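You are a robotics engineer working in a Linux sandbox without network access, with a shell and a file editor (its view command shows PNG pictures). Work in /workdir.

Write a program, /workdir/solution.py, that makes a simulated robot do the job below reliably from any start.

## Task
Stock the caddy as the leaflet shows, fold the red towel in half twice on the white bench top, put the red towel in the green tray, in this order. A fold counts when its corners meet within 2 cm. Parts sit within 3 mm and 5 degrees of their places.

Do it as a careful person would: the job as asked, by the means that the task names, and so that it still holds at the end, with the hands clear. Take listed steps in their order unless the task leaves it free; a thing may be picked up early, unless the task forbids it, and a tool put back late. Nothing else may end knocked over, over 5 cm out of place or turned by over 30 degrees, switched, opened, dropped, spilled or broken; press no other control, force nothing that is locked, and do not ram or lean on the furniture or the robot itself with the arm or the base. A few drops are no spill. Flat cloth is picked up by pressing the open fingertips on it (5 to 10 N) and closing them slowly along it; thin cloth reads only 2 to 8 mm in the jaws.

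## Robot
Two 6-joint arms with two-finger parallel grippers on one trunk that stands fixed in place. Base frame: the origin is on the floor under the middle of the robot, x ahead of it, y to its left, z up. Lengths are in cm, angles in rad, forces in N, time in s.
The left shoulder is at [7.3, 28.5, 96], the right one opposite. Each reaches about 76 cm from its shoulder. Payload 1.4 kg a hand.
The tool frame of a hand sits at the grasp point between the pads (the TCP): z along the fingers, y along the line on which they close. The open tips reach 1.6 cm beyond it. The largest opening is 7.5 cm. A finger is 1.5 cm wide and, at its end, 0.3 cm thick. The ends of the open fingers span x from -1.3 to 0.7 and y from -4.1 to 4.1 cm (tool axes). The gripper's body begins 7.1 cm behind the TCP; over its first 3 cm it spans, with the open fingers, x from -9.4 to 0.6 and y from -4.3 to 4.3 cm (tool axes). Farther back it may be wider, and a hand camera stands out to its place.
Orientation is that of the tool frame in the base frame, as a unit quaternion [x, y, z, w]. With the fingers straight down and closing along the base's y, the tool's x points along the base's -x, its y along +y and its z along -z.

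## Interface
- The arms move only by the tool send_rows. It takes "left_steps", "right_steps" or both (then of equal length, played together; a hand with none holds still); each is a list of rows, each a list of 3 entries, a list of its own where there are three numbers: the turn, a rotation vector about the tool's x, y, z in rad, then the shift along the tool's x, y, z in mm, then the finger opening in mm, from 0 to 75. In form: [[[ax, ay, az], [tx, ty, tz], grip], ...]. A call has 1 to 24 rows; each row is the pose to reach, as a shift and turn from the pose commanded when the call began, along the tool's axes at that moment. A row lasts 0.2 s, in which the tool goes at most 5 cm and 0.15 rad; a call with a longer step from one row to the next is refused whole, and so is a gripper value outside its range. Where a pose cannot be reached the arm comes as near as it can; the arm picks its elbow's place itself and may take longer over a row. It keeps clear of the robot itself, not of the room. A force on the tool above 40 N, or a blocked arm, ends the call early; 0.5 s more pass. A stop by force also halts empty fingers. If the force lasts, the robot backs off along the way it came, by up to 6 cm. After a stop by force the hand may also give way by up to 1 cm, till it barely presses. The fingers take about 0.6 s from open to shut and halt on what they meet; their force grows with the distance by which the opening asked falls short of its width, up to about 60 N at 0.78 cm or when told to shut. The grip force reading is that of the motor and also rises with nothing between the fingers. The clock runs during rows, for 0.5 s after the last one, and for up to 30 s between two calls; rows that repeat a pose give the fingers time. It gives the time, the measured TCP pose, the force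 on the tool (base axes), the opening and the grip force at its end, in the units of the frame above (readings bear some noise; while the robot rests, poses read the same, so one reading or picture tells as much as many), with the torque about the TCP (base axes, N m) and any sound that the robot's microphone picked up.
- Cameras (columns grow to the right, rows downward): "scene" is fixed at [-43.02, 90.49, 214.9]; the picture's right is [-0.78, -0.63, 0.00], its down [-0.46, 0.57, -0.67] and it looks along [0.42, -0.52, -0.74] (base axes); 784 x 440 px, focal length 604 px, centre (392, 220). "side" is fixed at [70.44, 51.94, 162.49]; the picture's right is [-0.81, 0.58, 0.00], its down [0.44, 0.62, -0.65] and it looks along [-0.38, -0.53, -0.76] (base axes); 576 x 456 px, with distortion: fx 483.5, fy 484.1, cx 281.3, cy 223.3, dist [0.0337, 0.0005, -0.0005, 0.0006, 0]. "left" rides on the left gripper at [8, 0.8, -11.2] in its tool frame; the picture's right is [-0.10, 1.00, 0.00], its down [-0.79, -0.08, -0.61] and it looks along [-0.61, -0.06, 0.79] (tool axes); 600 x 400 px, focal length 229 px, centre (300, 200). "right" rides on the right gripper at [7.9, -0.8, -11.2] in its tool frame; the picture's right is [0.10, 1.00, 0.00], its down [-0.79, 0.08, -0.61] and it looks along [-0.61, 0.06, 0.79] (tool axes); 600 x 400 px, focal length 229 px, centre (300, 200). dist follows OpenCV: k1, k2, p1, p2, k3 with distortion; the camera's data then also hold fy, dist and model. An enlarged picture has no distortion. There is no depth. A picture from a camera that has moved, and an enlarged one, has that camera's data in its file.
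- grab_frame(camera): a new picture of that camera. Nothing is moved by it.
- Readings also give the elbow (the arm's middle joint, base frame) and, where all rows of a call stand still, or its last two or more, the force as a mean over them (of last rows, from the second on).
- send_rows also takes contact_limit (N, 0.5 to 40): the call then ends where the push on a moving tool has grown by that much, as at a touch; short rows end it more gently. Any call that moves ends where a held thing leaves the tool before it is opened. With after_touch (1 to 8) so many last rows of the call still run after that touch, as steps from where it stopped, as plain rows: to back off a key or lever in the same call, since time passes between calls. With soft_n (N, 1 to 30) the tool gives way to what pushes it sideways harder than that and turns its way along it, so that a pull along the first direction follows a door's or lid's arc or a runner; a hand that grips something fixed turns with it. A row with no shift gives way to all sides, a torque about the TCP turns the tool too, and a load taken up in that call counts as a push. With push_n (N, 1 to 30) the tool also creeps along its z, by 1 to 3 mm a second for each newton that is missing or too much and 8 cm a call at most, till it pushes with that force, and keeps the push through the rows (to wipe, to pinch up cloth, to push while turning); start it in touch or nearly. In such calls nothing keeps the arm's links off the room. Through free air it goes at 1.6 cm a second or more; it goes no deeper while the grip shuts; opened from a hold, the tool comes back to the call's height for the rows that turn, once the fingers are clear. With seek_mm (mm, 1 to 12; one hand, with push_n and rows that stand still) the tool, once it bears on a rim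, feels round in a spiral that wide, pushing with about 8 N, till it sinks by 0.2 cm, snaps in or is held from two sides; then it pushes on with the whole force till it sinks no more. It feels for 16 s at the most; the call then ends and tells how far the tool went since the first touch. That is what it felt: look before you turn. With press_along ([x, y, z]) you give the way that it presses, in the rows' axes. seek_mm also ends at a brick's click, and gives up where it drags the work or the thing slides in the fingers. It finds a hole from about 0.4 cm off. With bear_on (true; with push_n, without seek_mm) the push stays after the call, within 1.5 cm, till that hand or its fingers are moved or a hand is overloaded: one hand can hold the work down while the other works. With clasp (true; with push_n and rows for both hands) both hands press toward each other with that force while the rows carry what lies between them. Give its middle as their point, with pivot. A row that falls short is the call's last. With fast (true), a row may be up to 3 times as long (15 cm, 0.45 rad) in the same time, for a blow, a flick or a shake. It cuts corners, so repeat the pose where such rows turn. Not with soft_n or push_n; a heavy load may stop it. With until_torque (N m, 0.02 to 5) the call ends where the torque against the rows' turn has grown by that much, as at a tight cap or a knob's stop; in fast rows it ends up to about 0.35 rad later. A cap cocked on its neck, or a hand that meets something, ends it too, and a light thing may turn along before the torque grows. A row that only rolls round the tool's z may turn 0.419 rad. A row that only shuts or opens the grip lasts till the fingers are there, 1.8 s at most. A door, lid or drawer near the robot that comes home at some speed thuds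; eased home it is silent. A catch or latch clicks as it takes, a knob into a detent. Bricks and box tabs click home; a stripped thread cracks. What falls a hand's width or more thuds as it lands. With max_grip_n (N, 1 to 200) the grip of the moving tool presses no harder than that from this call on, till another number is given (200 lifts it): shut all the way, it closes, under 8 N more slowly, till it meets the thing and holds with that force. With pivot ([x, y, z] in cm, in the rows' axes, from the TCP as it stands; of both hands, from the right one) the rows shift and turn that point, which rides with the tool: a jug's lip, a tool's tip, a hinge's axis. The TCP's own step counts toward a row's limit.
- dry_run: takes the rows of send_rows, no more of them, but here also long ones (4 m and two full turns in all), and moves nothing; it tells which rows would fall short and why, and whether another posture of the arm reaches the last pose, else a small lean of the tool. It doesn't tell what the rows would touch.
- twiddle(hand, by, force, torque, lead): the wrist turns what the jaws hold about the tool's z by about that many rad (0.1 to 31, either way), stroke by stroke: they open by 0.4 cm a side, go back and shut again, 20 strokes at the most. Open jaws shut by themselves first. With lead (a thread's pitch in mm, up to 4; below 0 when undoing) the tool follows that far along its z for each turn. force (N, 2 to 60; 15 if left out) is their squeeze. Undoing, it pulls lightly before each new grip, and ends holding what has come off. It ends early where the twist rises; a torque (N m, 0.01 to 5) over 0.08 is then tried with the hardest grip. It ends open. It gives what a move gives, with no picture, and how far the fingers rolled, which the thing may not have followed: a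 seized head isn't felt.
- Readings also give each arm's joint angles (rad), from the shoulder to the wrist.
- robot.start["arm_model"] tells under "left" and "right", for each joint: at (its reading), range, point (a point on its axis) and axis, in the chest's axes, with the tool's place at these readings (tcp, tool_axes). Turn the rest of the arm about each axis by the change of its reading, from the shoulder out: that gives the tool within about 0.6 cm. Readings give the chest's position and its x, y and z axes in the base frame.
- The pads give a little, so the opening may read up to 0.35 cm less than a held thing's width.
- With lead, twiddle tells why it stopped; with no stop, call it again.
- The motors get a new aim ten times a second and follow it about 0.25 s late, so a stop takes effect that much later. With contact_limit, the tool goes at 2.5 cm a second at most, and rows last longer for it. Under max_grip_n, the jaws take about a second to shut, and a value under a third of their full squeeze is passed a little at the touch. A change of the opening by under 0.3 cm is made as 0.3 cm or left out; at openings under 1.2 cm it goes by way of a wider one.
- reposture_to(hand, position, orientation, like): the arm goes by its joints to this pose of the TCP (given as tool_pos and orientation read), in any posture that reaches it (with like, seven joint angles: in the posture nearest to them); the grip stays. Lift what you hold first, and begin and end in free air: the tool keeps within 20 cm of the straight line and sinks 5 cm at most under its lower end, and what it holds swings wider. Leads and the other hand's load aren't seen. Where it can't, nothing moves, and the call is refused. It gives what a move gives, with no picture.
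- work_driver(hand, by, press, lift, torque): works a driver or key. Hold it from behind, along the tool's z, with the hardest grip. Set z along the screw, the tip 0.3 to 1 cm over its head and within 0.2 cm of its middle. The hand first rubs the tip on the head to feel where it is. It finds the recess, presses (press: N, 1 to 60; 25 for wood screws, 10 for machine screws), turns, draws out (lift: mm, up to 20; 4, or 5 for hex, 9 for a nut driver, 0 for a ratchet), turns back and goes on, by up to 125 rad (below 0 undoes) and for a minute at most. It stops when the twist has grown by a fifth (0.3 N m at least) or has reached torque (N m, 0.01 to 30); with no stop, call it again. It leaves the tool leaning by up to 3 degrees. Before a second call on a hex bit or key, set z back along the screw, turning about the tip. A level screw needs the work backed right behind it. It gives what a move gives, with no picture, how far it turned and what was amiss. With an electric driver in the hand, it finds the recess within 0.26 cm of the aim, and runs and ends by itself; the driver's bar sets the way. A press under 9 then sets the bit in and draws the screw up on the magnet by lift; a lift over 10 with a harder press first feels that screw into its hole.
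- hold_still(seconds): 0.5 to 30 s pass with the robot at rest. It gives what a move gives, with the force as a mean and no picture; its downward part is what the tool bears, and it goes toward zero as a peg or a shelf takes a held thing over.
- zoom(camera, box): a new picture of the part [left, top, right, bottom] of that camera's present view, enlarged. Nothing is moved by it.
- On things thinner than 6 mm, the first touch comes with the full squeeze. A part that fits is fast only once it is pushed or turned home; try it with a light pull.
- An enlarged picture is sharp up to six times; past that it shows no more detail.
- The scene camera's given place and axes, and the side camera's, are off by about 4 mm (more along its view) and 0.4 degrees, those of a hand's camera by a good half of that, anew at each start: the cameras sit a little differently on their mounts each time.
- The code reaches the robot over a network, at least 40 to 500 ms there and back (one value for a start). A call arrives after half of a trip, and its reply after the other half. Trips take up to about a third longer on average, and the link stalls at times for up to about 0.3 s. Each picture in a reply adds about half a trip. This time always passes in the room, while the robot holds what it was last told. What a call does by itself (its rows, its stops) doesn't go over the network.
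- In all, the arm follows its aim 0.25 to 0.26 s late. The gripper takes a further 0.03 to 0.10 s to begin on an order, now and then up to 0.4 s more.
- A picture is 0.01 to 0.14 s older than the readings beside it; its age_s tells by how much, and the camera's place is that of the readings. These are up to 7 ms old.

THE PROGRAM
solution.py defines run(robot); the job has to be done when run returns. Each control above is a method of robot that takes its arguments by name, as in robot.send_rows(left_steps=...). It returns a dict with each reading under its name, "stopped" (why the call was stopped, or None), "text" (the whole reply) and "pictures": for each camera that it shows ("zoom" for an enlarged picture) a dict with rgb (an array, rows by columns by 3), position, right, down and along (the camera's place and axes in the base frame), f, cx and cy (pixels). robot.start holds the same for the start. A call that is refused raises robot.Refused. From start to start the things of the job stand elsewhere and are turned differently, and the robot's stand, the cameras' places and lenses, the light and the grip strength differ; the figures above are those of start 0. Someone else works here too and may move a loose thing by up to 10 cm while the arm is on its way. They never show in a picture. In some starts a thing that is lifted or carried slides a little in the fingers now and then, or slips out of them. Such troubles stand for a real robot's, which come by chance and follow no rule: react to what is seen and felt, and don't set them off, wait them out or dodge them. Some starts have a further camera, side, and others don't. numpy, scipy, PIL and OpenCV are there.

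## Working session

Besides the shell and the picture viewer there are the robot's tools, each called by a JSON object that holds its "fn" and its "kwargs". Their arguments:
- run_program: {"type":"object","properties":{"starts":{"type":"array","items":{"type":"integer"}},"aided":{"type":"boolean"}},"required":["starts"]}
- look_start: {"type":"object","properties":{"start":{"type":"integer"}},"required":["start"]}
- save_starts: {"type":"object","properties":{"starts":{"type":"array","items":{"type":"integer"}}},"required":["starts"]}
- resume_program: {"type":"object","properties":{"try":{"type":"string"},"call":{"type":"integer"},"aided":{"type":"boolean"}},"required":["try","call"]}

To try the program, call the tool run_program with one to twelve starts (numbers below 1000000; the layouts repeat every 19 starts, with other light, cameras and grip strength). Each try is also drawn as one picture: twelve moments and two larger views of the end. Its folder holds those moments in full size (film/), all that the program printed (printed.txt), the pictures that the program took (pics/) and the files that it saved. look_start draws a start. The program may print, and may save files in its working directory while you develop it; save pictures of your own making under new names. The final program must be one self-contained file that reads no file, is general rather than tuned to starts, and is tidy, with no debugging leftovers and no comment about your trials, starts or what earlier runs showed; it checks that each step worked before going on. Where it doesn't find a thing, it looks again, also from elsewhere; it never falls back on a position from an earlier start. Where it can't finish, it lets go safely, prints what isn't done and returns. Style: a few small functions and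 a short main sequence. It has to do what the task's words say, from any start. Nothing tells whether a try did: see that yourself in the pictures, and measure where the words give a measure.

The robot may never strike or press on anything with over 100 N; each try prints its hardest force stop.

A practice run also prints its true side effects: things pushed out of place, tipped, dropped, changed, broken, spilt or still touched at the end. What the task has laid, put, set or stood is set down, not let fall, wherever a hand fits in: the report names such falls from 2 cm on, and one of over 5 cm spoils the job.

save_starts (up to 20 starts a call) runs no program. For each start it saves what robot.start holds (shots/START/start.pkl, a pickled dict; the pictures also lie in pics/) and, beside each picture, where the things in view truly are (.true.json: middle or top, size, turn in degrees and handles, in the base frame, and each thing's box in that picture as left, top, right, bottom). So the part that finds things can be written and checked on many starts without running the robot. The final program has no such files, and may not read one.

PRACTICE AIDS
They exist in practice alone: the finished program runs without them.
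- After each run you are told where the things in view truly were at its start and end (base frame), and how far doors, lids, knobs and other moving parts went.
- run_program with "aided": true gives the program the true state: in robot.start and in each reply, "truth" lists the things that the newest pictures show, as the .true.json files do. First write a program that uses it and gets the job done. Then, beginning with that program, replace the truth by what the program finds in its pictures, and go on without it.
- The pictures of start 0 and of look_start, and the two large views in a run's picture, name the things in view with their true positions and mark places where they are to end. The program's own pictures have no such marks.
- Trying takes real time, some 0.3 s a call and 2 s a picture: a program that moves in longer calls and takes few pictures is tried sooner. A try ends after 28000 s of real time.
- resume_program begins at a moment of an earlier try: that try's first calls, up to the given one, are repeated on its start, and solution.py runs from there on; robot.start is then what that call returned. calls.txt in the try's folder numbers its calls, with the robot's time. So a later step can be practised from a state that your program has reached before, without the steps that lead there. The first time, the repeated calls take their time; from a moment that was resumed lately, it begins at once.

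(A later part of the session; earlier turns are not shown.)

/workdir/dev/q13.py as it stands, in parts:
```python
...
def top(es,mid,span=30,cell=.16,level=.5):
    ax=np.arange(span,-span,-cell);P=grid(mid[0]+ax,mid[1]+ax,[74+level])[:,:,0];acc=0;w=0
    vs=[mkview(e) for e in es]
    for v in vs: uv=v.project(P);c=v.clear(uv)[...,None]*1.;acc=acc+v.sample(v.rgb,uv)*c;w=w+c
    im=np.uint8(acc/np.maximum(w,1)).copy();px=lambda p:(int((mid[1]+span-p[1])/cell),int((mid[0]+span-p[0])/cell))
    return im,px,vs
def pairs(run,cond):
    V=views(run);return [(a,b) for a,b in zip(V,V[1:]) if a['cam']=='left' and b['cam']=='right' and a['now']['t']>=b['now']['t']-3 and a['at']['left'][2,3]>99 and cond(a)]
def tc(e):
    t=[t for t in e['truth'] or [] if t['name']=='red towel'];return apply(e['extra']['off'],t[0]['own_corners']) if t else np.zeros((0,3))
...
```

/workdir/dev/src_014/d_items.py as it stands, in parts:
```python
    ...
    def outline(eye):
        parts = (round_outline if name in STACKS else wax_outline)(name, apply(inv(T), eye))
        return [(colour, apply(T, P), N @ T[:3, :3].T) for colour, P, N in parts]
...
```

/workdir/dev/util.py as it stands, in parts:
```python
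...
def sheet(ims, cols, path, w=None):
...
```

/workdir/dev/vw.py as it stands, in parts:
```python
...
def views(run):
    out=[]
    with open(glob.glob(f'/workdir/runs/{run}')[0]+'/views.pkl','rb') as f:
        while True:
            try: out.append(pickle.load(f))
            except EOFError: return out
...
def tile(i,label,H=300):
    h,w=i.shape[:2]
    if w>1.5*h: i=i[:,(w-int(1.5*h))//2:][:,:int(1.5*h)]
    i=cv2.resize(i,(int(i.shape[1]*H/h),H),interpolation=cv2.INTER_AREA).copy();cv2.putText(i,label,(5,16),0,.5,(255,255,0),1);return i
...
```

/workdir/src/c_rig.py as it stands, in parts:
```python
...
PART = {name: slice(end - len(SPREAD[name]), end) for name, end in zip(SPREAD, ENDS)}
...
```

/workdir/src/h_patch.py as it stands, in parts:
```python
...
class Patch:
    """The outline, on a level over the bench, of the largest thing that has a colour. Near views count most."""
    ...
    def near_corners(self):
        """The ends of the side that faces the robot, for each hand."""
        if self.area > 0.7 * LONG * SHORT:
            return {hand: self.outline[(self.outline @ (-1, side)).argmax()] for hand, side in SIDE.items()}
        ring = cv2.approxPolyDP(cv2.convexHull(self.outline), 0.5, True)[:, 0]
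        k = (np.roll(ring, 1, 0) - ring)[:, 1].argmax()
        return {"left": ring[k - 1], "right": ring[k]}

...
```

```bash
cd /workdir; cat src/e_survey.py; for s in 94 78 58 62 67 68 70 73 74 83 76 84; do echo "== $s"; grep -E "lower (True|False)" runs/015_start$s/log.txt | cut -d']' -f2 | cut -c1-60 | tr '\n' ';'; echo; done
```

```text
# ---------------------------------------------------------------- looking about

TRAVEL = 98.0


def bearing(hand, place):
    return heading(np.subtract(place[:2], FOOT[hand][:2, 3]))


def viewpoint(hand, target, turn, tilt, z):
    """A tool pose at height z whose camera has the target ahead of the fingers, turned and tilted as near as can be."""
    for aside in [*np.linspace(turn, 0, 5), *SIDE[hand] * np.array([20, -20, 40, -40, 60, -60])]:
        for more in range(tilt, tilt + 35 if aside else 70, 4):
            yaw = bearing(hand, target) + aside
            T = tool((0, 0, z), yaw, more)
            eye = apply(T, (8, 0, -11.2))
            ahead = (eye[2] - target[2]) * np.tan(np.radians(more + 13))
            T = shifted(T, [*(target[:2] - ahead * ray(yaw) - eye[:2]), 0])
            if reachable(hand, T):
                return T
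    raise Failed(f"the {hand} hand finds no place from which to see {np.round(target)}")


def rise(rig, hands):
    """Go straight up, clear of everything."""
    low = {hand: rig.at(hand) for hand in hands if rig.at(hand)[2, 3] < TRAVEL - 2.5}
    return low and rig.move({hand: [within_reach(hand, raised(T, min(T[2, 3] + up, TRAVEL))) for up in (3, 7, 30)]
                             for hand, T in low.items()}, 15)


def travel(rig, goals):
    """Go over everything to these poses; hands that are in each other's way draw back and go one by one."""
    stopped = rise(rig, goals) or rig.move({hand: [T] for hand, T in goals.items()}, 22, by_joints=True)
    if stopped and len(goals) > 1:
        for hand in goals:
            travel(rig, {hand: parked(hand)})
        return any([travel(rig, {hand: T}) for hand, T in goals.items()])
    return stopped


def parked(hand):
    return tool((24, 40 * SIDE[hand], 102), 25 * SIDE[hand], 15)


def seat(rig, name, z=-POCKET_DEPTH):
    """The pose of a thing in its pocket, or with its foot at some other height over the rim."""
    return rig.caddy() @ pose((*POCKETS[name][:2], z))


def caddy_bounds(rig):
    return apply(rig.caddy(), grid([-9.5, 9.5], [-11, 11], [0]).reshape(-1, 3))


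def find_caddy(rig, filled=()):
    """Search the bench for the caddy: with the cameras as they stand, then from other places."""
    for place in (None, (50, -35), (50, 0), (65, -45), (38, -30)):
        if place:
            target = np.array([*place, BENCH])
            travel(rig, {"left": parked("left"), "right": viewpoint("right", target, 0, 15, 101)})
        for camera in [camera for camera in ("scene", "side", "right") if camera in rig.lenses]:
            view = rig.look(camera)
            for yaws in (range(-24, 25, 6), range(30, 331, 6)):
                T, score = search_caddy(view, filled, (52, -12), 42, yaws)
                if score > 0.45:
                    return rig.reset("caddy", [*T[:2, 3], heading(T[:, 0])])
    raise Failed("the caddy is not to be seen")


def hide_stock(rig, view, filled):
    for name in filled:
        view.hide(hull(name, seat(rig, name), 0.2, POCKET_DEPTH))


def learn_from_caddy(rig, camera, filled=()):
    view = rig.look(camera, caddy_bounds(rig))
    yaw = heading(rig.caddy()[:, 0])
    guess, score = search_caddy(view, filled, rig.caddy()[:2, 3], 6, yaw + np.arange(-9, 10, 1.5))
    hide_stock(rig, view, filled)
    return score > 0.3 and rig.learn(view, guess) > 0.3


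def calibrate(rig):
    """Look at the caddy from several sides with each hand, to learn where the hands and cameras truly are."""
    views = {"right": [(0, 22, 97), (50, 18, 95), (15, 40, 95), (-35, 25, 96), (65, 30, 97)],
             "left": [(0, 40, 100), (-28, 45, 97), (-15, 30, 103)]}
    for hand, other in (("right", "left"), ("left", "right")):
        for turn, tilt, z in views[hand]:
            centre = rig.caddy()[:3, 3]
            travel(rig, {hand: viewpoint(hand, centre, turn, tilt, z), other: parked(other)})
            learn_from_caddy(rig, hand)
    travel(rig, {hand: parked(hand) for hand in SIDE})
    for camera in set(rig.lenses) - set(SIDE):
        learn_from_caddy(rig, camera)


def survey(rig, names):
    """Where these things stand on the bench: seen from before the caddy, and from elsewhere if need be."""
    places = grid(np.arange(16, 74, 0.5), np.arange(-72, 12, 0.5), [BENCH]).reshape(-1, 3)
    places = places[gap(places, rig.caddy(), CADDY[:2], 0, 0) > 0.5, :2]
    views, found = [], {}
    for spots in ([(-20, 19), (-21, 1), (-20, -16)], [(-7, -20), (-14, -6), (-6, 22)], [(-26, -12), (-26, 14), (-12, 32)]):
        for spot in spots:
            target = np.r_[np.maximum(rig.caddy()[:2, 3] + spot, [24, -60]), BENCH]
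            travel(rig, {"right": viewpoint("right", target, -0.6 * bearing("right", target), 8, 100)})
            views.append(rig.look("right"))
        for name in sorted(names, key=lambda name: name == "grey"):
            if found.get(name, (None, 0))[1] < 0.8:
                T, score = found[name] = search_item(views, name, places)
                places = places[norm(places - T[:2, 3], axis=1) > 3.5] if score >= 0.8 else places
        if min(score for _, score in found.values()) >= 0.8:
            break
    return {name: T for name, (T, score) in found.items() if score > 0.55}
== 94
   lower True spray inj 0.35 0.25 None [0.81 0.25 1.26;   lower True lotion inj -0.35 -0.25 None [ 0.28 -0.5   0.89;   lower True horn inj -0.20 -0.25 None [0.36 0.15 0.88;   lower True grey inj -0.35 0.00 None [-0.39 -0.46  0.61;   lower True teal inj 0.00 -0.25 None [ 0.1  -0.18  0.69;   lower True yellow inj 0.20 0.00 None [ 0.48 -0.08  0.47;   lower True blue inj 0.00 0.00 None [0.18 0.35 0.43;   lower True green inj 0.35 0.00 None [-0.28  0.58  0.36;   lower True pink inj 0.35 -0.25 None [-0.06  0.26  0.3 ;
== 78
   lower True spray inj 0.20 0.25 None [0.69 0.06 1.03;   lower True lotion inj 0.35 -0.25 None [0.5  0.39 1.46;   lower True horn inj -0.20 0.00 None [ 0.72 -0.27  1.46;   lower False grey inj -0.20 0.00 None [-0.13 -0.43  0.57;   lower False grey low None [-0.23 -0.29  1.72;
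== 58
   lower True spray inj 0.00 0.00 None [ 0.54 -0.06  1.07;   lower True lotion inj -0.35 -0.25 None [ 0.51 -0.24  1.12;   lower True horn inj 0.00 0.00 None [0.32 0.52 1.03;   lower True grey inj 0.20 -0.25 None [ 0.07 -0.3   0.65;   lower False teal inj -0.35 -0.25 None [0.51 0.3  1.38;   lower True teal low None [ 0.03  0.08 -0.2 ;   lower False yellow inj 0.35 0.00 None [0.66 0.26 1.42;   lower False yellow low None [ 0.06 -0.07  0.35;   lower True yellow tip 0 None [ 0.31 -0.07  0.41;   lower True blue inj 0.00 -0.25 None [0.03 0.05 0.34;   lower True green inj 0.20 0.25 None [0.19 0.53 0.57;   lower True pink inj 0.20 0.25 None [0.17 0.74 0.51;
== 62
   lower True spray inj 0.35 0.00 None [0.7  0.2  1.16;   lower True lotion inj 0.20 -0.25 None [0.15 0.32 0.36;   lower True horn inj 0.00 -0.25 None [0.1  0.24 0.51;   lower True grey inj 0.00 -0.25 None [ 0.2  -0.18  0.93;   lower True teal inj -0.20 -0.25 None [-0.32 -0.28  0.58;   lower False yellow inj 0.00 0.25 None [ 0.66 -0.23  1.46;   lower True yellow low None [-0.04 -0.04 -0.23;   lower True blue inj 0.00 0.00 None [0.55 0.33 1.  ;   lower True green inj 0.35 0.25 None [0.51 0.62 1.05;   lower True pink inj 0.35 0.00 None [0.   0.52 0.68;
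== 67
   lower True spray inj 0.35 0.25 None [0.89 0.18 1.3 ;   lower True lotion inj 0.35 0.25 None [ 0.64 -0.01  1.01;   lower True horn inj 0.35 -0.25 None [0.43 0.02 0.69;   lower False grey inj 0.35 -0.25 None [ 0.35 -0.27  1.24;   lower False grey low None [-0.   -0.02  0.57;   lower False grey tip 0 None [ 0.08 -0.46  1.75;   lower False grey tip 0.25 None [ 0.24 -0.43  1.59;   lower True grey tip -0.25 None [-0.01 -0.67  1.16;   lower False teal inj 0.35 -0.25 None [ 0.37 -0.21  1.27;   lower True teal low None [ 0.02 -0.1  -0.28;   lower True yellow inj -0.35 -0.25 None [ 0.1  -0.35  0.45;   lower True blue inj 0.20 -0.25 None [ 0.37 -0.18  0.4 ;   lower True green inj 0.35 -0.25 None [0.07 0.35 0.72;   lower True pink inj -0.20 -0.25 None [0.32 0.13 0.58;
== 68
   lower True spray inj 0.20 0.25 None [0.79 0.07 1.18;   lower True lotion inj 0.35 0.00 None [0.92 0.14 1.31;   lower True horn inj 0.20 0.25 None [ 0.75 -0.42  1.08;   lower True grey inj -0.35 0.00 None [-0.27 -0.62  0.86;   lower True teal inj 0.20 -0.25 None [ 0.14 -0.07  0.55;   lower True yellow inj 0.20 -0.25 None [0.32 0.14 0.66;   lower True blue inj -0.35 -0.25 None [-0.12 -0.42  0.82;   lower True green inj 0.35 0.25 None [0.04 0.72 0.53;   lower True pink inj -0.20 -0.25 None [ 0.48 -0.06  0.73;
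== 70
   lower True spray inj 0.00 -0.25 None [ 0.45 -0.06  1.14;   lower True lotion inj 0.00 0.25 None [ 0.91 -0.01  1.22;   lower False horn inj -0.20 -0.25 None [0.17 0.02 1.21;   lower True horn low None [ 0.07  0.02 -0.19;   lower True grey inj -0.20 -0.25 None [ 0.02 -0.18  0.91;   lower True teal inj -0.20 0.00 None [0.18 0.55 0.62;   lower True yellow inj 0.20 0.00 None [0.24 0.23 0.45;   lower True blue inj -0.35 -0.25 None [ 0.31 -0.09  0.46;   lower True green inj 0.00 0.25 None [0.68 0.43 0.85;   lower True pink inj 0.00 0.00 None [0.26 0.36 0.48;
== 73
   lower True spray inj 0.35 0.00 None [0.75 0.07 1.18;   lower True lotion inj 0.20 0.00 None [0.44 0.18 0.89;   lower True horn inj -0.35 -0.25 None [0.74 0.01 1.17;   lower True grey inj -0.20 0.00 None [-0.09 -0.43  0.69;   lower False teal inj -0.20 0.00 None [0.08 0.44 1.38;   lower True teal low None [-0.    0.09 -0.33;   lower True yellow inj 0.00 0.25 None [ 0.81 -0.17  0.85;   lower True blue inj -0.35 -0.25 None [ 0.34 -0.13  0.53;   lower True green inj -0.35 0.00 None [0.26 0.25 0.36;   lower True pink inj -0.35 0.25 None [0.66 0.36 0.69;
== 74
   lower True spray inj -0.35 0.00 None [ 0.57 -0.42  1.2 ;   lower True lotion inj 0.20 0.25 None [0.91 0.05 1.3 ;   lower True horn inj 0.35 -0.25 None [-0.12  0.35  0.45;   lower True grey inj 0.20 -0.25 None [ 0.19 -0.17  0.69;   lower True teal inj 0.00 -0.25 None [-0.01 -0.19  0.59;   lower True yellow inj 0.00 -0.25 None [ 0.2  -0.04  0.59;   lower True blue inj -0.20 0.00 None [ 0.29 -0.74  0.65;   lower True green inj -0.20 -0.25 None [0.36 0.08 0.66;   lower True pink inj 0.20 -0.25 None [0.01 0.35 0.53;
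== 83
   lower True spray inj -0.35 0.25 None [ 0.65 -0.43  1.18;   lower True lotion inj 0.20 0.00 None [0.7  0.27 1.27;   lower True horn inj 0.00 -0.25 None [0.26 0.24 0.79;   lower True grey inj 0.00 -0.25 None [-0.02 -0.14  0.38;   lower True teal inj 0.00 -0.25 None [0.25 0.26 0.9 ;   lower True yellow inj -0.35 0.00 None [ 0.2  -0.33  0.5 ;   lower True blue inj 0.35 -0.25 None [0.04 0.18 0.8 ;   lower True green inj 0.20 0.25 None [0.35 0.66 0.8 ;   lower True pink inj -0.35 0.00 None [0.25 0.33 0.4 ;
== 76
   lower True spray inj 0.20 -0.25 None [ 0.49 -0.02  1.2 ;   lower True lotion inj 0.00 0.00 None [ 0.43 -0.11  0.75;   lower True horn inj 0.35 -0.25 None [-0.08  0.4   0.65;   lower True grey inj 0.00 0.00 None [-0.18 -0.39  0.42;   lower True teal inj -0.35 0.00 None [-0.21 -0.4   0.91;   lower True yellow inj -0.20 0.25 None [ 0.57 -0.53  0.52;   lower True blue inj -0.20 0.25 None [ 0.02 -0.72  0.95;   lower True green inj -0.20 0.00 None [-0.1  -0.49  0.48;   lower True pink inj 0.20 0.00 None [0.34 0.45 0.64;
== 84
   lower True spray inj -0.35 -0.25 None [ 0.19 -0.41  0.59;   lower True lotion inj 0.35 -0.25 None [-0.04  0.34  0.59;   lower True horn inj -0.20 0.25 None [0.47 0.54 0.61;   lower False grey inj 0.20 -0.25 None [ 0.17 -0.25  1.27;   lower True grey low None [ 0.05 -0.   -0.26;   lower False teal inj -0.35 0.00 None [0.35 0.41 1.48;   lower False teal low None [1.47 0.14 2.65;
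```

```bash
cd /workdir; grep -B14 -A3 "FAILED" runs/015_start78/log.txt | cut -c1-220; echo; grep -B14 -A1 "FAILED" runs/015_start84/log.txt | cut -c1-220; sed -n 1,200p dev/wr.py | cut -c1-260
```

```text
[200 258 p35]   seated True (array([-0.3 , -0.1 , -2.25]), 0)
[209 268 p36] take grey True 2.15 40.6 moved [ 0.13 -0.14] tilt 7
[215 278 p37]   sight grey foot [-9.75  4.78 18.92] dheld [-0.06 -0.08  0.12] 1.2 err [ 0.23  0.05 -0.02] tilt 15.3 15
[224 290 p38]   sight grey foot [0.11 0.03 1.67] dheld [-0.03  0.08  0.06] 1.1 err [ 0.2   0.01 -0.05] tilt 12.9 13
[232 303 p38]   lower False grey inj -0.20 0.00 None [-0.13 -0.43  0.57] [ 0.14  0.06 -1.19] [ 0.17 -0.03 -1.27] true (array([-0.6 ,  0.1 , -1.25]), 13)
[235 308 p38] NOTE right  as far as the arm can: row 5 (row 5: joint 6 at its end (1 is at the shoulder); short by 0.1 cm and 0.07 rad) sight
[235 308 p38] BLOCKED sight approach put_in
[236 309 p38] NOTE right as far as the arm can: row 1 (row 1: joint 6 at its end (1 is at the shoulder); short by 0.1 cm and 0.122 rad) sight
[236 309 p38] BLOCKED sight approach put_in
[239 314 p39]   sight grey foot [-0.22 -0.2   1.71] dheld [0.06 0.08 0.1 ] 0.9 err [ 0.15  0.02 -0.09] tilt 11.1 11
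[240 315 p39] NOTE right as far as the arm can: row 1 (row 1: joint 6 at its end (1 is at the shoulder); short by 0.1 cm and 0.122 rad) sight
[240 315 p39] BLOCKED sight lower_in g
[240 315 p39]   lower False grey low None [-0.23 -0.29  1.72] true (array([-0.9 , -0.3 ,  1.75]), 11)
[240 315 p39] PUTBACK grey
[240 315 p39] FAILED [ 62. -31.  87.] is out of the right hand's reach
[240 315 p39] Traceback (most recent call last):
  File "solution.py", line 1779, in run
    rig.extra=dict(off=rig.off);rig.tag='site';site=Site(rig);rig.tag='start';rig.say('DONE',lay_in_tray(rig,site,fold_towel(rig,site)))

[304 414 p49]   seated True (array([-0.1 ,  0.  , -2.25]), 0)
[315 424 p50] take teal True 2.14 33.5 moved [-0.2   0.07] tilt 28
[322 435 p51]   sight teal foot [-10.31  -5.25  18.48] dheld [ 0.09 -0.04 -0.09] 1.4 err [-9.82  5.06 20.69] tilt 10.3 0
[328 444 p52]   sight teal foot [0.02 0.27 2.12] dheld [-0.02  0.05 -0.08] 0.3 err [ 0.23 -0.04 -0.03] tilt 0.3 0
[337 457 p52]   lower False teal inj -0.35 0.00 None [0.35 0.41 1.48] [0.26 0.45 0.5 ] [ 0.7   0.21 -0.12] true (array([0.5 , 0.2 , 0.05]), 1)
[340 462 p52] NOTE right far as the arm can: row 4 (row 4: joint 4, 6 at its end (1 is at the shoulder); short by 0.1 cm and 0.087 rad) sight
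[340 462 p52] BLOCKED sight approach put_in
[341 464 p52] NOTE right far as the arm can: row 1 (row 1: joint 4, 6 at its end (1 is at the shoulder); short by 0.1 cm and 0.122 rad) sight
[341 464 p52] BLOCKED sight approach put_in
[344 469 p53]   sight teal foot [ 1.45 -0.    2.71] dheld [ 0.02 -0.02 -0.03] 1.2 err [ 0.3  -0.06 -0.04] tilt 1.2 2
[345 471 p53] NOTE right far as the arm can: row 1 (row 1: joint 4, 6 at its end (1 is at the shoulder); short by 0.1 cm and 0.122 rad) sight
[345 471 p53] BLOCKED sight lower_in g
[345 471 p53]   lower False teal low None [1.47 0.14 2.65] true (array([1.2 , 0.2 , 2.75]), 2)
[345 471 p53] PUTBACK teal
[345 471 p53] FAILED [ 53. -30.  87.] is out of the right hand's reach
[345 471 p53] Traceback (most recent call last):

KIND={'horn':'signal horn','lotion':'sun lotion bottle','spray':'sting spray can','teal':'lesson wax block','grey':'lesson wax block'}
def true_rel(rig,name):
    "true centre of the nearest such item, relative to its seat's centre, in the true caddy frame"
    tr=rig.now.get('truth') or [];c=[t for t in tr if t['name']=='lesson caddy' and 'centre' in t]
    if c: rig.tc=standing(c[0]['centre'],c[0]['yaw']+90,77)
    c=[t for t in tr if t['name']==KIND.get(name,'face zinc stick')]
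    if not c or not hasattr(rig,'tc'): return None
    f=lambda t:apply(inv(rig.tc),t['centre'])-[*POCKETS[name][:2],height(name)/2]
    t=min(c,key=lambda t:norm(f(t)[:2]));return f(t),t['tilt']
def wrap(fn,before=None,after=None):
    f=globals()[fn]
    def g(*a,**k):
        if before: before(*a,**k)
        r=f(*a,**k)
        if after: after(r,*a,**k)
        return r
    globals()[fn]=g
def _tag(t):
    def b(rig,name=None,*a,**k): rig.tag=t;rig.extra['name']=name if isinstance(name,str) else None
    return b
wrap('survey',_tag('survey'),lambda r,rig,names:rig.say('survey',{k:v[:2,3].round(1).tolist() for k,v in r.items()}))
def _tk(rig,name,things): rig.tag='take';rig.extra=dict(name=name,things=dict(things))
wrap('take',_tk,lambda r,rig,name,things:rig.say('take',name,r is not None,rig.width('right'),rig.now['right_gripper_force'],'moved',(things[name]-rig.extra['things'][name])[:2,3],'tilt',round(np.degrees(np.arcsin(-rig.at('right')[2,0])))))
def _sb(rig,held,filled): rig.tag='sight';rig.extra.update(name=held.name,item=held.pose,first=held.first,filled=list(filled))
def _sa(r,rig,held,filled):
    if not r: return rig.say('  sight NO CADDY')
    name=held.name;I=inv(seat(rig,name,0))@held.at();t=true_rel(rig,name)
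    rig.say('  sight',name,'foot',foot(rig,held),'dheld',(held.pose-held.first)[:3,3],round(angle_between(held.pose,held.first),1),'err',t and apply(I,UP*height(name)/2)-UP*height(name)/2-t[0],'tilt',round(np.degrees(np.arccos(min(I[2,2],1))),1),t and t[1])
wrap('sight',_sb,_sa)
def _lb(rig,held,aim,*a): rig.trace=lambda:foot(rig,held);rig.traced=[];rig.how='tip %s'%a[0] if a else 'low'
def _la(r,rig,held): rig.trace=None;rig.say('  lower',r,held.name,rig.how,getattr(rig,'inj',None),' '.join(str(v) for v in rig.traced[-3:]),'true',true_rel(rig,held.name));rig.inj=None
wrap('lower_in',_lb);wrap('tip_in',_lb);wrap('push_home',None,_la)
wrap('is_seated',_tag('seated'),lambda r,rig,name:rig.say('  seated',r,true_rel(rig,name)))
wrap('refind_caddy',lambda rig,*a:rig.say('REFIND'))

wrap('look_again',None,lambda r,rig,name,T:rig.say('LOOKAGAIN',name,None if r is None else (r-T)[:2,3]))
wrap('put_back',lambda rig,held:rig.say('PUTBACK',held.name))

_slip=Held.slip
def _sl(s,view):
    r=_slip(s,view);x=twist(r)
    if norm(x*[10,10,10,1,1,1])>.25: s.rig.say('  SLID',s.name,x)
    return r
Held.slip=_sl
_mv=Rig.move
def _m(s,*a,**k):
    r=_mv(s,*a,**k)
    if r and 'blocked' in r: s.say('BLOCKED',s.tag,traceback.extract_stack()[-2].name,traceback.extract_stack()[-3].name)
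    return r
Rig.move=_m
```

```bash
cd /workdir; cat src/d_items.py | head -110; cat dev/xlog.py | cut -c1-240
```

```text
# ---------------------------------------------------------------- the things to stock

# Round things as cylinders from the label up, each (radius, bottom, top, coloured, rounding of the top edge).
# A wax block as half its thickness, half its length and its height.
ZINC = [(1.3, 1.35, 3.5, True, 0), (1.27, 4.7, 7.1, True, 0.2)]
STACKS = {"spray": [(1.75, 1.95, 7.4, True, 0), (1.085, 8.74, 10.9, False, 0.24)],
          "lotion": [(2.25, 2.44, 8.6, True, 0), (1.28, 10.22, 12.0, False, 0.24)],
          "horn": [(2.0, 1.74, 6.3, True, 0), (0.76, 7.6, 9.1, False, 0), (1.78, 12.48, 12.5, True, 0.02)],
          "yellow": ZINC, "blue": ZINC, "green": ZINC, "pink": ZINC}
WAX, WAX_BAND, WAX_ROUND = (1.11, 4.1, 5.5), 2.37, 0.42
GRIP_HEIGHT = {"spray": 6.6, "lotion": 7.7, "horn": 6.1, "grey": 4.9, "teal": 4.9,
               "yellow": 6.0, "blue": 6.0, "green": 6.0, "pink": 6.0}


def thickness(name):
    return 2 * (STACKS[name][0][0] if name in STACKS else WAX[0])


def height(name):
    return STACKS[name][-1][2] if name in STACKS else WAX[2]


def gap(points, T, half, radius, top):
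    """How far points are from an upright box with rounded edges."""
    p = apply(inv(T), points)
    flat = abs(p[..., :2]) - half
    both = np.stack([norm(np.maximum(flat, 0), axis=-1) + np.minimum(flat.max(-1), 0) - radius, p[..., 2] - top], -1)
    return norm(np.maximum(both, 0), axis=-1) + np.minimum(both.max(-1), 0)


def solids(name, T):
    if name in STACKS:
        return [(T, (0, 0), radius, min(top + 0.9, height(name))) for radius, _, top, *_ in STACKS[name]]
    return [(T, WAX[:2], 0, WAX[2])]


def round_outline(name, eye):
    """The edges of a round thing that are seen from a place in its frame."""
    parts = []
    for radius, bottom, top, coloured, rounding in STACKS[name]:
        colour, flank = name if coloured else None, np.degrees(np.arccos(min(radius / norm(eye[:2]), 1)))
        levels = np.linspace(bottom, top - rounding, 8 if parts else 16)
        N = np.repeat(np.c_[ray(heading(eye) + np.array([-flank, flank])), [0, 0]], len(levels), 0)
        sides = colour, segments(radius * N + np.tile(levels, 2)[:, None] * UP, UP), N
        N = np.c_[ray(heading(eye) + np.linspace(-0.85, 0.85, 20) * flank), np.zeros(20)]
        hem = None if parts else name, segments(radius * N + bottom * UP, np.cross(N, UP)), np.tile(-UP, (20, 1))
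        parts += [hem] if top - bottom < 1 else [sides] if parts and coloured else [sides, hem]
    N = np.c_[ray(heading(eye) + np.linspace(110, 250, 20)), np.zeros(20)]
    core = (radius - rounding) * N + (top - rounding) * UP
    return parts + [(colour, *rounded_edge(core, np.cross(N, UP), N + UP, rounding, eye))]


def rounded_edge(core, along, outward, rounding, eye):
    """The outline of an edge that is rounded about a line of points, and its normals."""
    N = unit(np.cross(along, core - eye))
    N *= np.sign((N * outward).sum(-1, keepdims=True))
    return segments(core + rounding * N, along), N


def wax_outline(name, eye):
    """The same for a wax block: its outline, and the borders of its band on the faces in sight."""
    axes, centre = np.eye(3), UP * WAX[2] / 2
    half = np.array(WAX) - centre
    faces = [(k, s) for k in range(3) for s in (-1, 1)]
    seen = [(k, s) for k, s in faces if s * (eye - centre)[k] > half[k] - WAX_ROUND]
    parts = []
    for k, s in seen:
        for j, t in [(j, t) for j, t in faces if j != k and (j, t) not in seen]:
            i, outward = 3 - j - k, s * axes[k] + t * axes[j]
            run = np.linspace(-1, 1, int(5 * half[i]) + 2) * (half[i] - WAX_ROUND)
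            core = centre + (half - WAX_ROUND) * outward + run[:, None] * axes[i]
            P, N = rounded_edge(core, axes[i], outward, WAX_ROUND, eye)
            banded = abs(core[:, 1]) < WAX_BAND
            parts += [(colour, P[which], N[which]) for colour, which in ((name, banded), (None, ~banded)) if which.any()]
        for t in (-1, 1) if k != 1 and s * (eye - centre)[k] > half[k] + 2 else ():
            run = np.linspace(-1, 1, 10)[:, None] * (half[2 - k] - WAX_ROUND) * axes[2 - k]
            border = centre + s * half * axes[k] + t * WAX_BAND * axes[1] + run
            parts.append((name, segments(border, axes[2 - k]), np.tile(t * axes[1], (10, 1))))
    return parts


def item_outline(name, T=np.eye(4)):
    """The outline of a thing that has the pose T in the frame to be fitted."""
    def outline(eye):
        parts = (round_outline if name in STACKS else wax_outline)(name, apply(inv(T), eye))
        return [(colour, apply(T, P), N @ T[:3, :3].T) for colour, P, N in parts]
    return outline


def hull(name, T, margin=0.0, bottom=0.0):
    """Points round a thing, from some height up."""
    if name not in STACKS:
        x, y = np.add(WAX[:2], margin)
        return apply(T, grid([-x, x], [-y, y], [bottom, WAX[2] + margin]).reshape(-1, 3))
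    rings = [(STACKS[name][0][0], bottom)] + [(radius, min(top + 0.9, height(name))) for radius, _, top, *_ in STACKS[name]]
    return apply(T, [(*(radius + margin) * d, z) for radius, z in rings for d in ray(np.arange(0, 360, 20))])


def round_evidence(view, name, feet, yaw):
    """How much a round thing seems to stand at each place, and how much of it is in sight there."""
    radius, bottom, top, *_ = STACKS[name][0]
    top = height(name) if STACKS[name] is ZINC else top
    toward = unit((view.T[:3, 3] - feet) * [1, 1, 0])
    aside = np.cross(UP, toward)

    def look(spots):
        uv = view.project(np.stack([feet + a * toward + b * aside + z * UP for a, b, z in spots], 1))
        return view.sample(view.like(name), uv).mean(1), view.clear(uv).mean(1)


# ---- development only
import pickle, time, os, traceback
np.set_printoptions(precision=2, suppress=True, linewidth=200)
_Rig = Rig
class Rig(_Rig):
    def __init__(s, robot):
        _Rig.__init__(s, robot); s.n = 0; s.tag = ''; s.t0 = time.time(); s.truth = robot.start.get('truth', []); s.extra = {}
    def view(s, camera, picture):
        v = _Rig.view(s, camera, picture)
        p = dict(picture); p['rgb'] = None
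        with open('views.pkl', 'ab') as f:
            pickle.dump(dict(n=s.n, tag=s.tag, cam=camera, pic=p, png=cv2.imencode('.png', picture['rgb'])[1], T=v.T, white=v.white, errors=s.errors.copy(), doubt=s.doubt.copy(), mounts=s.mounts,
                             now={k: x for k, x in s.now.items() if k not in ('pictures', 'arm_model')}, truth=s.now.get('truth'), extra=dict(s.extra), at={h: s.at(h) for h in SIDE}), f)
        s.n += 1
        return v
    def send(s, paths, openings=None, **o):
        r = _Rig.send(s, paths, openings, **o)
        if r: s.say('STOP', r[:110])
        for l in s.now['text'].split('\n'):
            if 'out of reach' in l or 'sound' in l or 'heard' in l: s.say('NOTE', l[:5], l[-110:], s.tag)
        if getattr(s,'trace',None): s.traced.append(s.trace())
        return r
    def say(s, *a):
        with open('log.txt','a') as f: print(f"[{s.now['t']:.0f} {time.time()-s.t0:.0f} p{s.n}]", *a, file=f)
```

```bash
cd /workdir; for s in 58 74 94; do echo "== $s"; sed -n '/STOCKED/,$p' runs/015_start$s/log.txt | grep -v "^ " | head -22 | cut -c1-210; done
```

```text
== 58
[372 529 p64] STOCKED
[378 538 p67] TRAY [3.95 3.4 ] [24.74 32.  ] 4.5 True
[382 543 p69] EDGE 24.0 17.8
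[383 547 p71] SEE area 439 [20.56 32.19] yaw 21.2 [48.7  12.79] True flat False far [21.57 -2.06] [ 7.15 -8.72]
[383 547 p71] > spread
[383 552 p71] SBS
[390 558 p72]   prepinch w 7.5 3.7 28.7 15.2 74.3 | 42.5 19.7 74.3 | 54.4 18.2 77.5 | 37.3 -2.8 74.3 0.35 79.8 tips [37.9 -1.2 80. ]
[390 558 p72]   aim (3, array([0.74, 1.47]))
[398 573 p72]   pinched w 7.5 0.25 28.7 15.2 74.3 | 42.5 19.7 74.3 | 55.2 17.4 77.2 | 36.8 -2.2 76.7 0.34 79.8 tips [37.4 -1.2 75.6]
[400 579 p72]   carried w 7.5 0.25 28.7 15.2 74.3 | 42.5 19.7 74.3 | 57.9 13.5 74.3 | 40.3 -8.6 77.3 0.39 80.0 tips [41.1 -7.8 76. ]
[408 589 p74] SEE area 521 [29.31 33.41] yaw 40.3 [43.49 12.36] True flat False far [21.69 -5.99] [ 5.93 -3.15]
[408 590 p74] SBS [ 30.1  15.3 -12.3   0. ] [38.  -4.6 50.   0. ]
[411 593 p75] FAIL spread the towel's corner is not where it was
[415 598 p77] SEE area 517 [29.17 33.56] yaw 40.7 [43.49 12.35] True flat False far [21.93 -5.99] [ 5.81 -3.03]
[415 598 p77] > spread
[415 599 p77] SBS [ 30.2  15.4 -12.9   0. ] [38.1 -4.8 50.   0. ]
[419 604 p79] FAIL spread the towel's corner is not where it was
[424 610 p81] SEE area 504 [24.83 34.19] yaw 39.0 [45.65 10.83] True flat False far [22.96 -6.19] [ 6.24 -3.71]
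[424 610 p81] > spread
[424 613 p81] SBS [35.2 13.6 10.2  0. ] [37.9 -3.7  7.   0. ]
[429 618 p82] FAIL spread the towel's corner is not where it was
[433 623 p84] SEE area 496 [24.8  33.73] yaw 38.4 [45.69 10.62] True flat False far [22.36 -6.15] [ 5.16 -4.99]
== 74
[413 543 p58] STOCKED
[420 553 p61] TRAY [-0.53  0.22] [22.07 29.7 ] -0.6 True
[423 558 p63] EDGE 23.8 23.5
[426 561 p65] SEE area 402 [22.56 26.48] yaw -10.9 [44.12 -3.43] True flat False far [5.   1.38] [-4.05 -6.2 ]
[426 561 p65] > spread
[426 566 p65] SBS
[436 572 p66]   prepinch w 7.49 3.84 32.0 4.9 74.3 | 46.7 4.2 74.3 | 57.1 -2.7 75.5 | 32.5 -12.4 74.3 0.34 80.0 tips [ 33.6 -11.5  80.3]
[436 572 p66]   aim (3, array([1.14, 0.99]))
[450 599 p66]   pinched w 7.49 0.46 32.0 4.9 74.3 | 46.7 4.2 74.3 | 57.2 -4.5 75.5 | 32.2 -13.0 75.8 0.33 79.9 tips [ 33.5 -11.8  75.8]
[452 605 p66]   carried w 7.49 0.42 32.0 4.9 74.3 | 46.7 4.2 74.4 | 57.3 -5.9 74.7 | 32.4 -19.1 75.6 0.36 80.0 tips [ 33.8 -18.   75.6]
[461 618 p68] SEE area 441 [25.09 28.5 ] yaw 89.3 [44.54 -5.05] True flat False far [4.45 1.72] [-2.62 -2.64]
[461 618 p68] SBS [ 33.1   4.2 -38.9   0. ] [ 32.8 -18.3  48.3   0. ]
[466 624 p69] FAIL spread the towel's corner is not where it was
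[470 631 p71] SEE area 448 [25.1  28.91] yaw 88.6 [44.66 -5.11] True flat False far [4.93 1.6 ] [-1.78 -2.04]
[470 631 p71] > spread
[470 632 p71] SBS [ 33.3   4.4 -40.    0. ] [ 32.9 -18.4  48.5   0. ]
[476 636 p72] FAIL spread the towel's corner is not where it was
[480 643 p74] SEE area 449 [25.04 28.77] yaw 89.0 [44.64 -5.11] True flat False far [5.   1.59] [-1.12 -1.44]
[480 643 p74] > spread
[480 644 p74] SBS [ 33.2   4.3 -39.6   0. ] [ 32.9 -18.4  48.4   0. ]
[485 648 p75] FAIL spread the towel's corner is not where it was
[490 655 p77] SEE area 449 [25.15 28.76] yaw 89.0 [44.67 -5.12] True flat False far [4.97 1.59] [-2.82 -3.12]
== 94
[362 523 p58] STOCKED
[371 538 p63] TRAY [-0.71  0.97] [22.08 29.4 ] 0.0 False
[374 543 p65] EDGE 20.0 14.3
[376 546 p67] SEE area 420 [23.86 26.16] yaw 18.8 [36.7   8.18] True flat False far [12.8  -3.17] [ -5.24 -10.59]
[376 546 p67] > spread
[376 551 p67] SBS
[383 556 p68]   prepinch w 7.5 3.8 22.3 8.8 74.3 | 36.8 13.7 74.3 | 48.6 10.2 76.9 | 27.3 -5.6 74.3 0.34 79.9 tips [28.6 -4.4 80. ]
[383 556 p68]   aim (3, array([0.67, 1.36]))
[396 587 p68]   pinched w 7.5 0.3 22.3 8.8 74.3 | 36.8 13.7 74.3 | 49.0 8.7 77.1 | 26.7 -5.9 75.9 0.34 80.0 tips [27.8 -4.5 76. ]
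[398 596 p68]   carried w 7.5 0.3 22.2 8.9 74.3 | 36.8 13.7 74.3 | 49.9 7.2 76.1 | 29.2 -11.9 75.4 0.37 80.1 tips [ 30.3 -10.5  75.6]
[405 611 p70] SEE area 480 [26.03 29.32] yaw 43.4 [32.22  5.46] True flat False far [5.38 2.52] [-6.16 -8.62]
[405 615 p70] SBS
[413 621 p71] FAIL spread the towel's corner is not where it was
[417 628 p73] SEE area 483 [26.21 29.69] yaw 45.4 [32.25  5.21] True flat False far [14.02 -6.  ] [ -7.36 -10.18]
[417 628 p73] > spread
[417 629 p73] SBS [23.1  9.5 -7.   0. ] [ 28.6 -10.6  34.3   0. ]
[422 634 p75]   prepinch w 3.8 3.77 22.2 8.9 74.3 | 36.8 13.7 74.3 | 49.9 7.2 76.1 | 28.3 -12.1 74.3 0.39 80.0 tips [23.2  9.2 80. ] [ 28.7 -10.5  80.1]
[422 634 p75]   aim (0, array([0.92, 0.67])) (3, array([0.27, 1.38]))
[424 637 p75] NOTE left  pproached as far as the arm can: row 5 (row 5: the arm would meet the other arm; short by 0.8 cm and 0.14 rad) spread
[425 638 p75] NOTE left  pproached as far as the arm can: row 1 (row 1: the arm would meet the other arm; short by 1.3 cm and 0.07 rad) spread
[425 638 p75] BLOCKED spread press gather
[430 644 p75] FAIL spread the fingers hold no cloth
```

```bash
cd /workdir; cat dev/q13.py; cat dev/vw.py; ls dev
```

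```text
from vw import *
def top(es,mid,span=30,cell=.16,level=.5):
    ax=np.arange(span,-span,-cell);P=grid(mid[0]+ax,mid[1]+ax,[74+level])[:,:,0];acc=0;w=0
    vs=[mkview(e) for e in es]
    for v in vs: uv=v.project(P);c=v.clear(uv)[...,None]*1.;acc=acc+v.sample(v.rgb,uv)*c;w=w+c
    im=np.uint8(acc/np.maximum(w,1)).copy();px=lambda p:(int((mid[1]+span-p[1])/cell),int((mid[0]+span-p[0])/cell))
    return im,px,vs
def pairs(run,cond):
    V=views(run);return [(a,b) for a,b in zip(V,V[1:]) if a['cam']=='left' and b['cam']=='right' and a['now']['t']>=b['now']['t']-3 and a['at']['left'][2,3]>99 and cond(a)]
def tc(e):
    t=[t for t in e['truth'] or [] if t['name']=='red towel'];return apply(e['extra']['off'],t[0]['own_corners']) if t else np.zeros((0,3))
if __name__=='__main__':
  ims=[]
  for run,k in eval(sys.argv[1]):
    a,b=pairs(run,lambda e:e['tag']==sys.argv[2])[k];C=tc(a);im,px,vs=top((a,b),C.mean(0))
    p=Patch(vs,'towel',.5,C.mean(0))
    p.whole
    for q in p.outline[::6]: cv2.circle(im,px(q),1,(255,255,0),-1)
    for i,c in enumerate(C): cv2.putText(im,str(i),px(c),0,.5,(0,0,255),2)
    ims.append(tile(im,f'{run[-2:]} {a["n"]} {lies_flat(p)} {p.whole}',375))
  sheet(ims,4,'/workdir/v/a.png')
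from lib import *
import sys
def views(run):
    out=[]
    with open(glob.glob(f'/workdir/runs/{run}')[0]+'/views.pkl','rb') as f:
        while True:
            try: out.append(pickle.load(f))
            except EOFError: return out
def img(e): return cv2.imdecode(e['png'],1)
def mkview(e):
    v=View(e['cam'],dict(e['pic'],rgb=img(e)),e['T'],e['white'])
    if e['cam'] in SIDE: v.hide_hand(inv(e['mounts'][e['cam']]),e['now'][e['cam']+'_width'])
    return v
def tile(i,label,H=300):
    h,w=i.shape[:2]
    if w>1.5*h: i=i[:,(w-int(1.5*h))//2:][:,:int(1.5*h)]
    i=cv2.resize(i,(int(i.shape[1]*H/h),H),interpolation=cv2.INTER_AREA).copy();cv2.putText(i,label,(5,16),0,.5,(255,255,0),1);return i
if __name__=='__main__':
    ims=[]
    for run in sys.argv[1].split(','):
        for e in views(run):
            n,tag,cam=e['n'],e['tag'],e['cam'];name=e['extra'].get('name')
            if eval(sys.argv[2]): ims.append(tile(img(e),f"{run.split('t')[-1]}:{n} {cam} {tag}",int(sys.argv[4]) if len(sys.argv)>4 else 260))
    sheet(ims,int(sys.argv[3]) if len(sys.argv)>3 else 4,'/workdir/v/a.png');print(len(ims))
build.sh
cal.pkl
cols.py
e1.py
e2.py
e3.py
e4.py
e5.py
e6.py
e6d.py
e7.py
e8.py
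e9.py
ed.py
fit0.py
fit1.py
fr.py
hand.py
kin0.py
lib.py
mock.py
p1.py
p2.py
p3.py
p4.py
p5.py
prof.py
prof2.py
prof3.py
prof4.py
q1.py
q10.py
q11.py
q12.py
q13.py
q2.py
q3.py
q4.py
q5.py
q6.py
q7.py
q8.py
q9.py
s1.py
s2.py
s3.py
show.py
sol_e5.py
sol_e6.py
sol_e7.py
src_013
src_014
t1.py
t2.py
t3.py
t4.py
t5.py
t6.py
t7.py
t8.py
tab.py
util.py
vw.py
wall.py
wr.py
x0.py
xlog.py
```

```bash
cd /workdir/dev; cat > q14.py <<'E'
from q13 import *
ims=[]
for run,tag,k in eval(sys.argv[1]):
    a,b=pairs(run,lambda e:e['tag']==tag)[k];C=tc(a);im,px,vs=top((a,b),C.mean(0))
    p=Patch(vs,'towel',.5,C.mean(0))
    for q in p.outline[::6]: cv2.circle(im,px(q),1,(255,255,0),-1)
    for i,c in enumerate(C): cv2.putText(im,str(i),px(c),0,.5,(0,0,255),2)
    for h,c in p.near_corners().items(): cv2.circle(im,px(c),6,(0,255,0),2)
    ims.append(tile(im,f'{run[-2:]} {a["n"]} {tag}',330))
sheet(ims,4,'/workdir/v/a.png')
E
python3 q14.py "[('015_start%d'%s,'start',0) for s in (94,58,62,67,68,70,73,74,83,76)]+[('015_start58','spread',0),('015_start74','spread',0)]"
```

```text
(no output)
```

View /workdir/v/a.png

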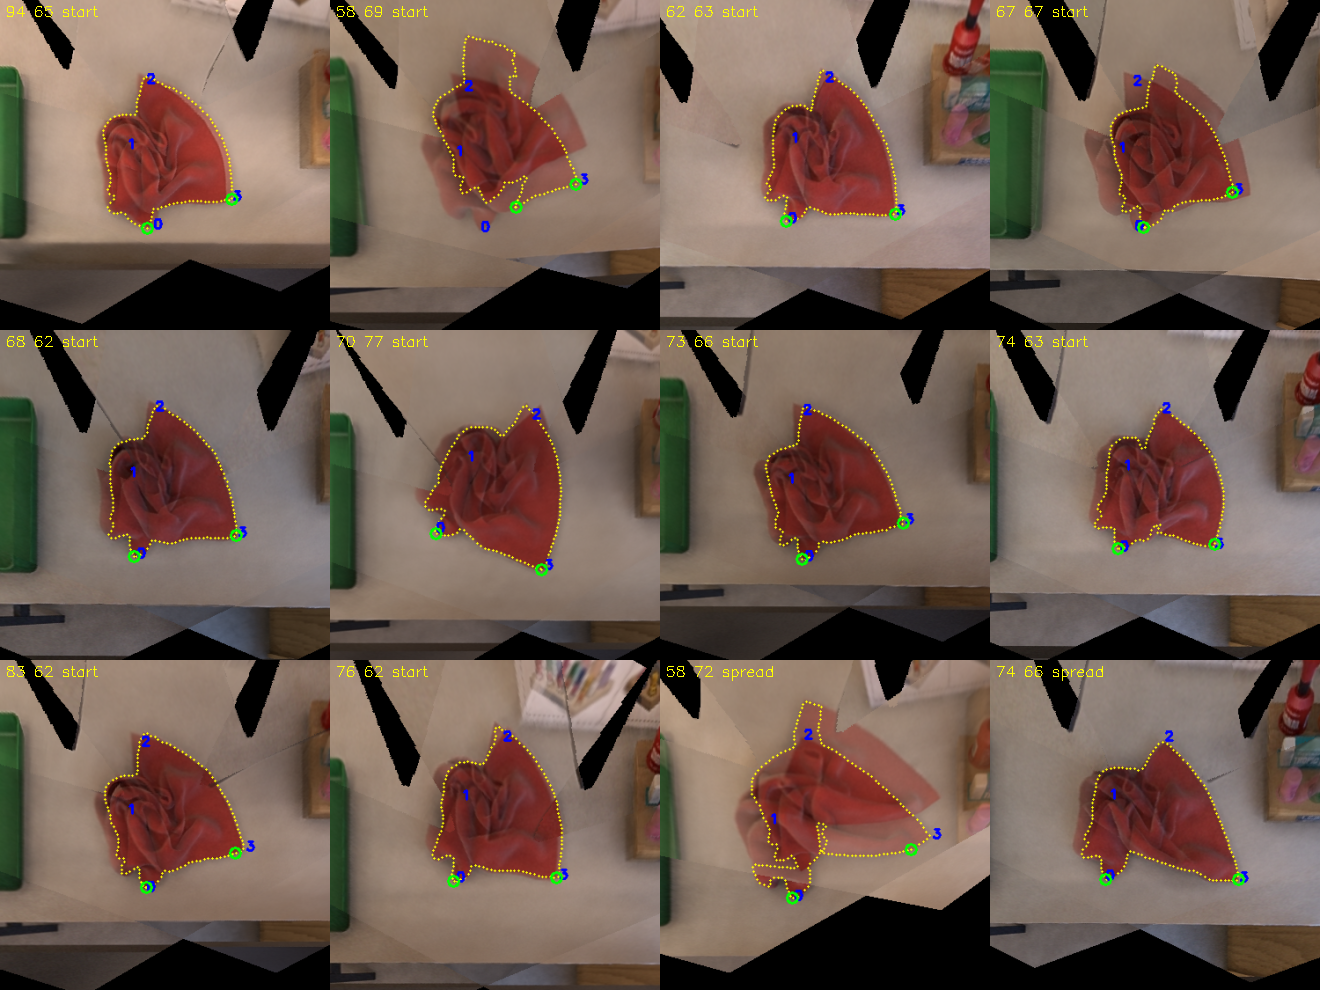

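```bash
cd /workdir/dev; cat > q15.py <<'E'
from vw import *
for s in sys.argv[1:]:
    V=views(s);print(s)
    last=None
    for e in V:
        L=e['errors'][PART['left']]
        if last is None or abs(L-last).max()>.05: print(e['n'],e['tag'],e['cam'],'L',np.round(L[:6],3),np.round(L[6:12],2),'caddy',e['errors'][PART['caddy']].round(1));last=L
E
python3 q15.py 015_start58 015_start67 015_start62; grep -h TRAY ../runs/015*/log.txt | cut -c1-80; grep -h layout ../runs/015*/log.txt | cut -c1-80
```

```text
015_start58
0 find scene L [0. 0. 0. 0. 0. 0.] [0. 0. 0. 0. 0. 0.] caddy [0. 0. 0.]
015_start67
0 find scene L [0. 0. 0. 0. 0. 0.] [0. 0. 0. 0. 0. 0.] caddy [0. 0. 0.]
015_start62
0 find scene L [0. 0. 0. 0. 0. 0.] [0. 0. 0. 0. 0. 0.] caddy [0. 0. 0.]
7 cal left L [-0.01  0.    0.    0.01  0.03  0.02] [ 0.   -0.   -0.   -0.25 -0.05 -0.07] caddy [ 52.  -31.   -0.9]
8 cal left L [-0.01  0.    0.    0.01  0.03  0.01] [ 0.   -0.   -0.   -0.24 -0.03 -0.03] caddy [ 52.  -30.9  -0.7]
10 cal scene L [-0.01  0.    0.    0.01  0.03  0.01] [ 0.   -0.   -0.   -0.31 -0.03 -0.03] caddy [ 52.1 -30.8  -0.4]
23 seated right L [-0.01  0.    0.    0.01  0.03  0.01] [ 0.   -0.   -0.   -0.25 -0.02 -0.02] caddy [ 52.4 -30.6  -0.1]
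[378 538 p67] TRAY [3.95 3.4 ] [24.74 32.  ] 4.5 True
[360 500 p61] TRAY [-0.07  0.56] [22.25 29.78] -0.5 True
[491 811 p89] TRAY [-0.1   0.65] [22.2  29.88] 0.0 True
[397 554 p65] TRAY [2.02 0.4 ] [22.92 31.29] -3.5 True
[419 569 p60] TRAY [-0.54  0.03] [22.28 29.78] -0.8 True
[589 1007 p88] TRAY [-0.52  0.07] [22.24 29.94] -0.3 True
[448 632 p75] TRAY [-0.47  0.61] [22.32 29.64] 0.0 True
[593 1048 p103] TRAY [-0.47  0.67] [22.32 29.88] 0.0 True
[463 636 p64] TRAY [-0.3   0.18] [22.2  29.52] 0.0 True
[420 553 p61] TRAY [-0.53  0.22] [22.07 29.7 ] -0.6 True
[375 536 p60] TRAY [-0.55  0.59] [22.08 29.52] 0.0 True
[362 505 p60] TRAY [-0.05 -0.  ] [22.31 29.75] -0.4 True
[487 807 p88] TRAY [0.05 0.03] [22.2  29.64] 0.0 True
[371 538 p63] TRAY [-0.71  0.97] [22.08 29.4 ] 0.0 False
[30 48 p11] layout 1 {'rel': 'back'} [-1.31  0.15]
[36 50 p11] layout 5 {'rel': 'plain'} [-0.67  0.11]
[38 54 p11] layout 10 {'rel': 'pin'} [ 0.53 -0.15]
[43 59 p11] layout 11 {'rel': 'back'} [-0.26  0.22]
[35 52 p11] layout 13 {'rel': 'plain'} [-0.84  0.07]
[42 60 p11] layout 16 {'rel': 'pin'} [0.6  0.05]
[47 61 p11] layout 17 {'rel': 'back'} [-0.58  0.12]
[37 58 p11] layout 0 {'rel': 'pin'} [0.91 0.07]
[46 60 p11] layout 2 {'rel': 'pin'} [-0.03  0.13]
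[32 45 p11] layout 7 {'rel': 'plain'} [-0.1   0.01]
[41 58 p11] layout 8 {'rel': 'back'} [-0.89 -0.06]
[36 57 p12] layout 18 {'rel': 'plain'} [ 0.24 -0.2 ]
```

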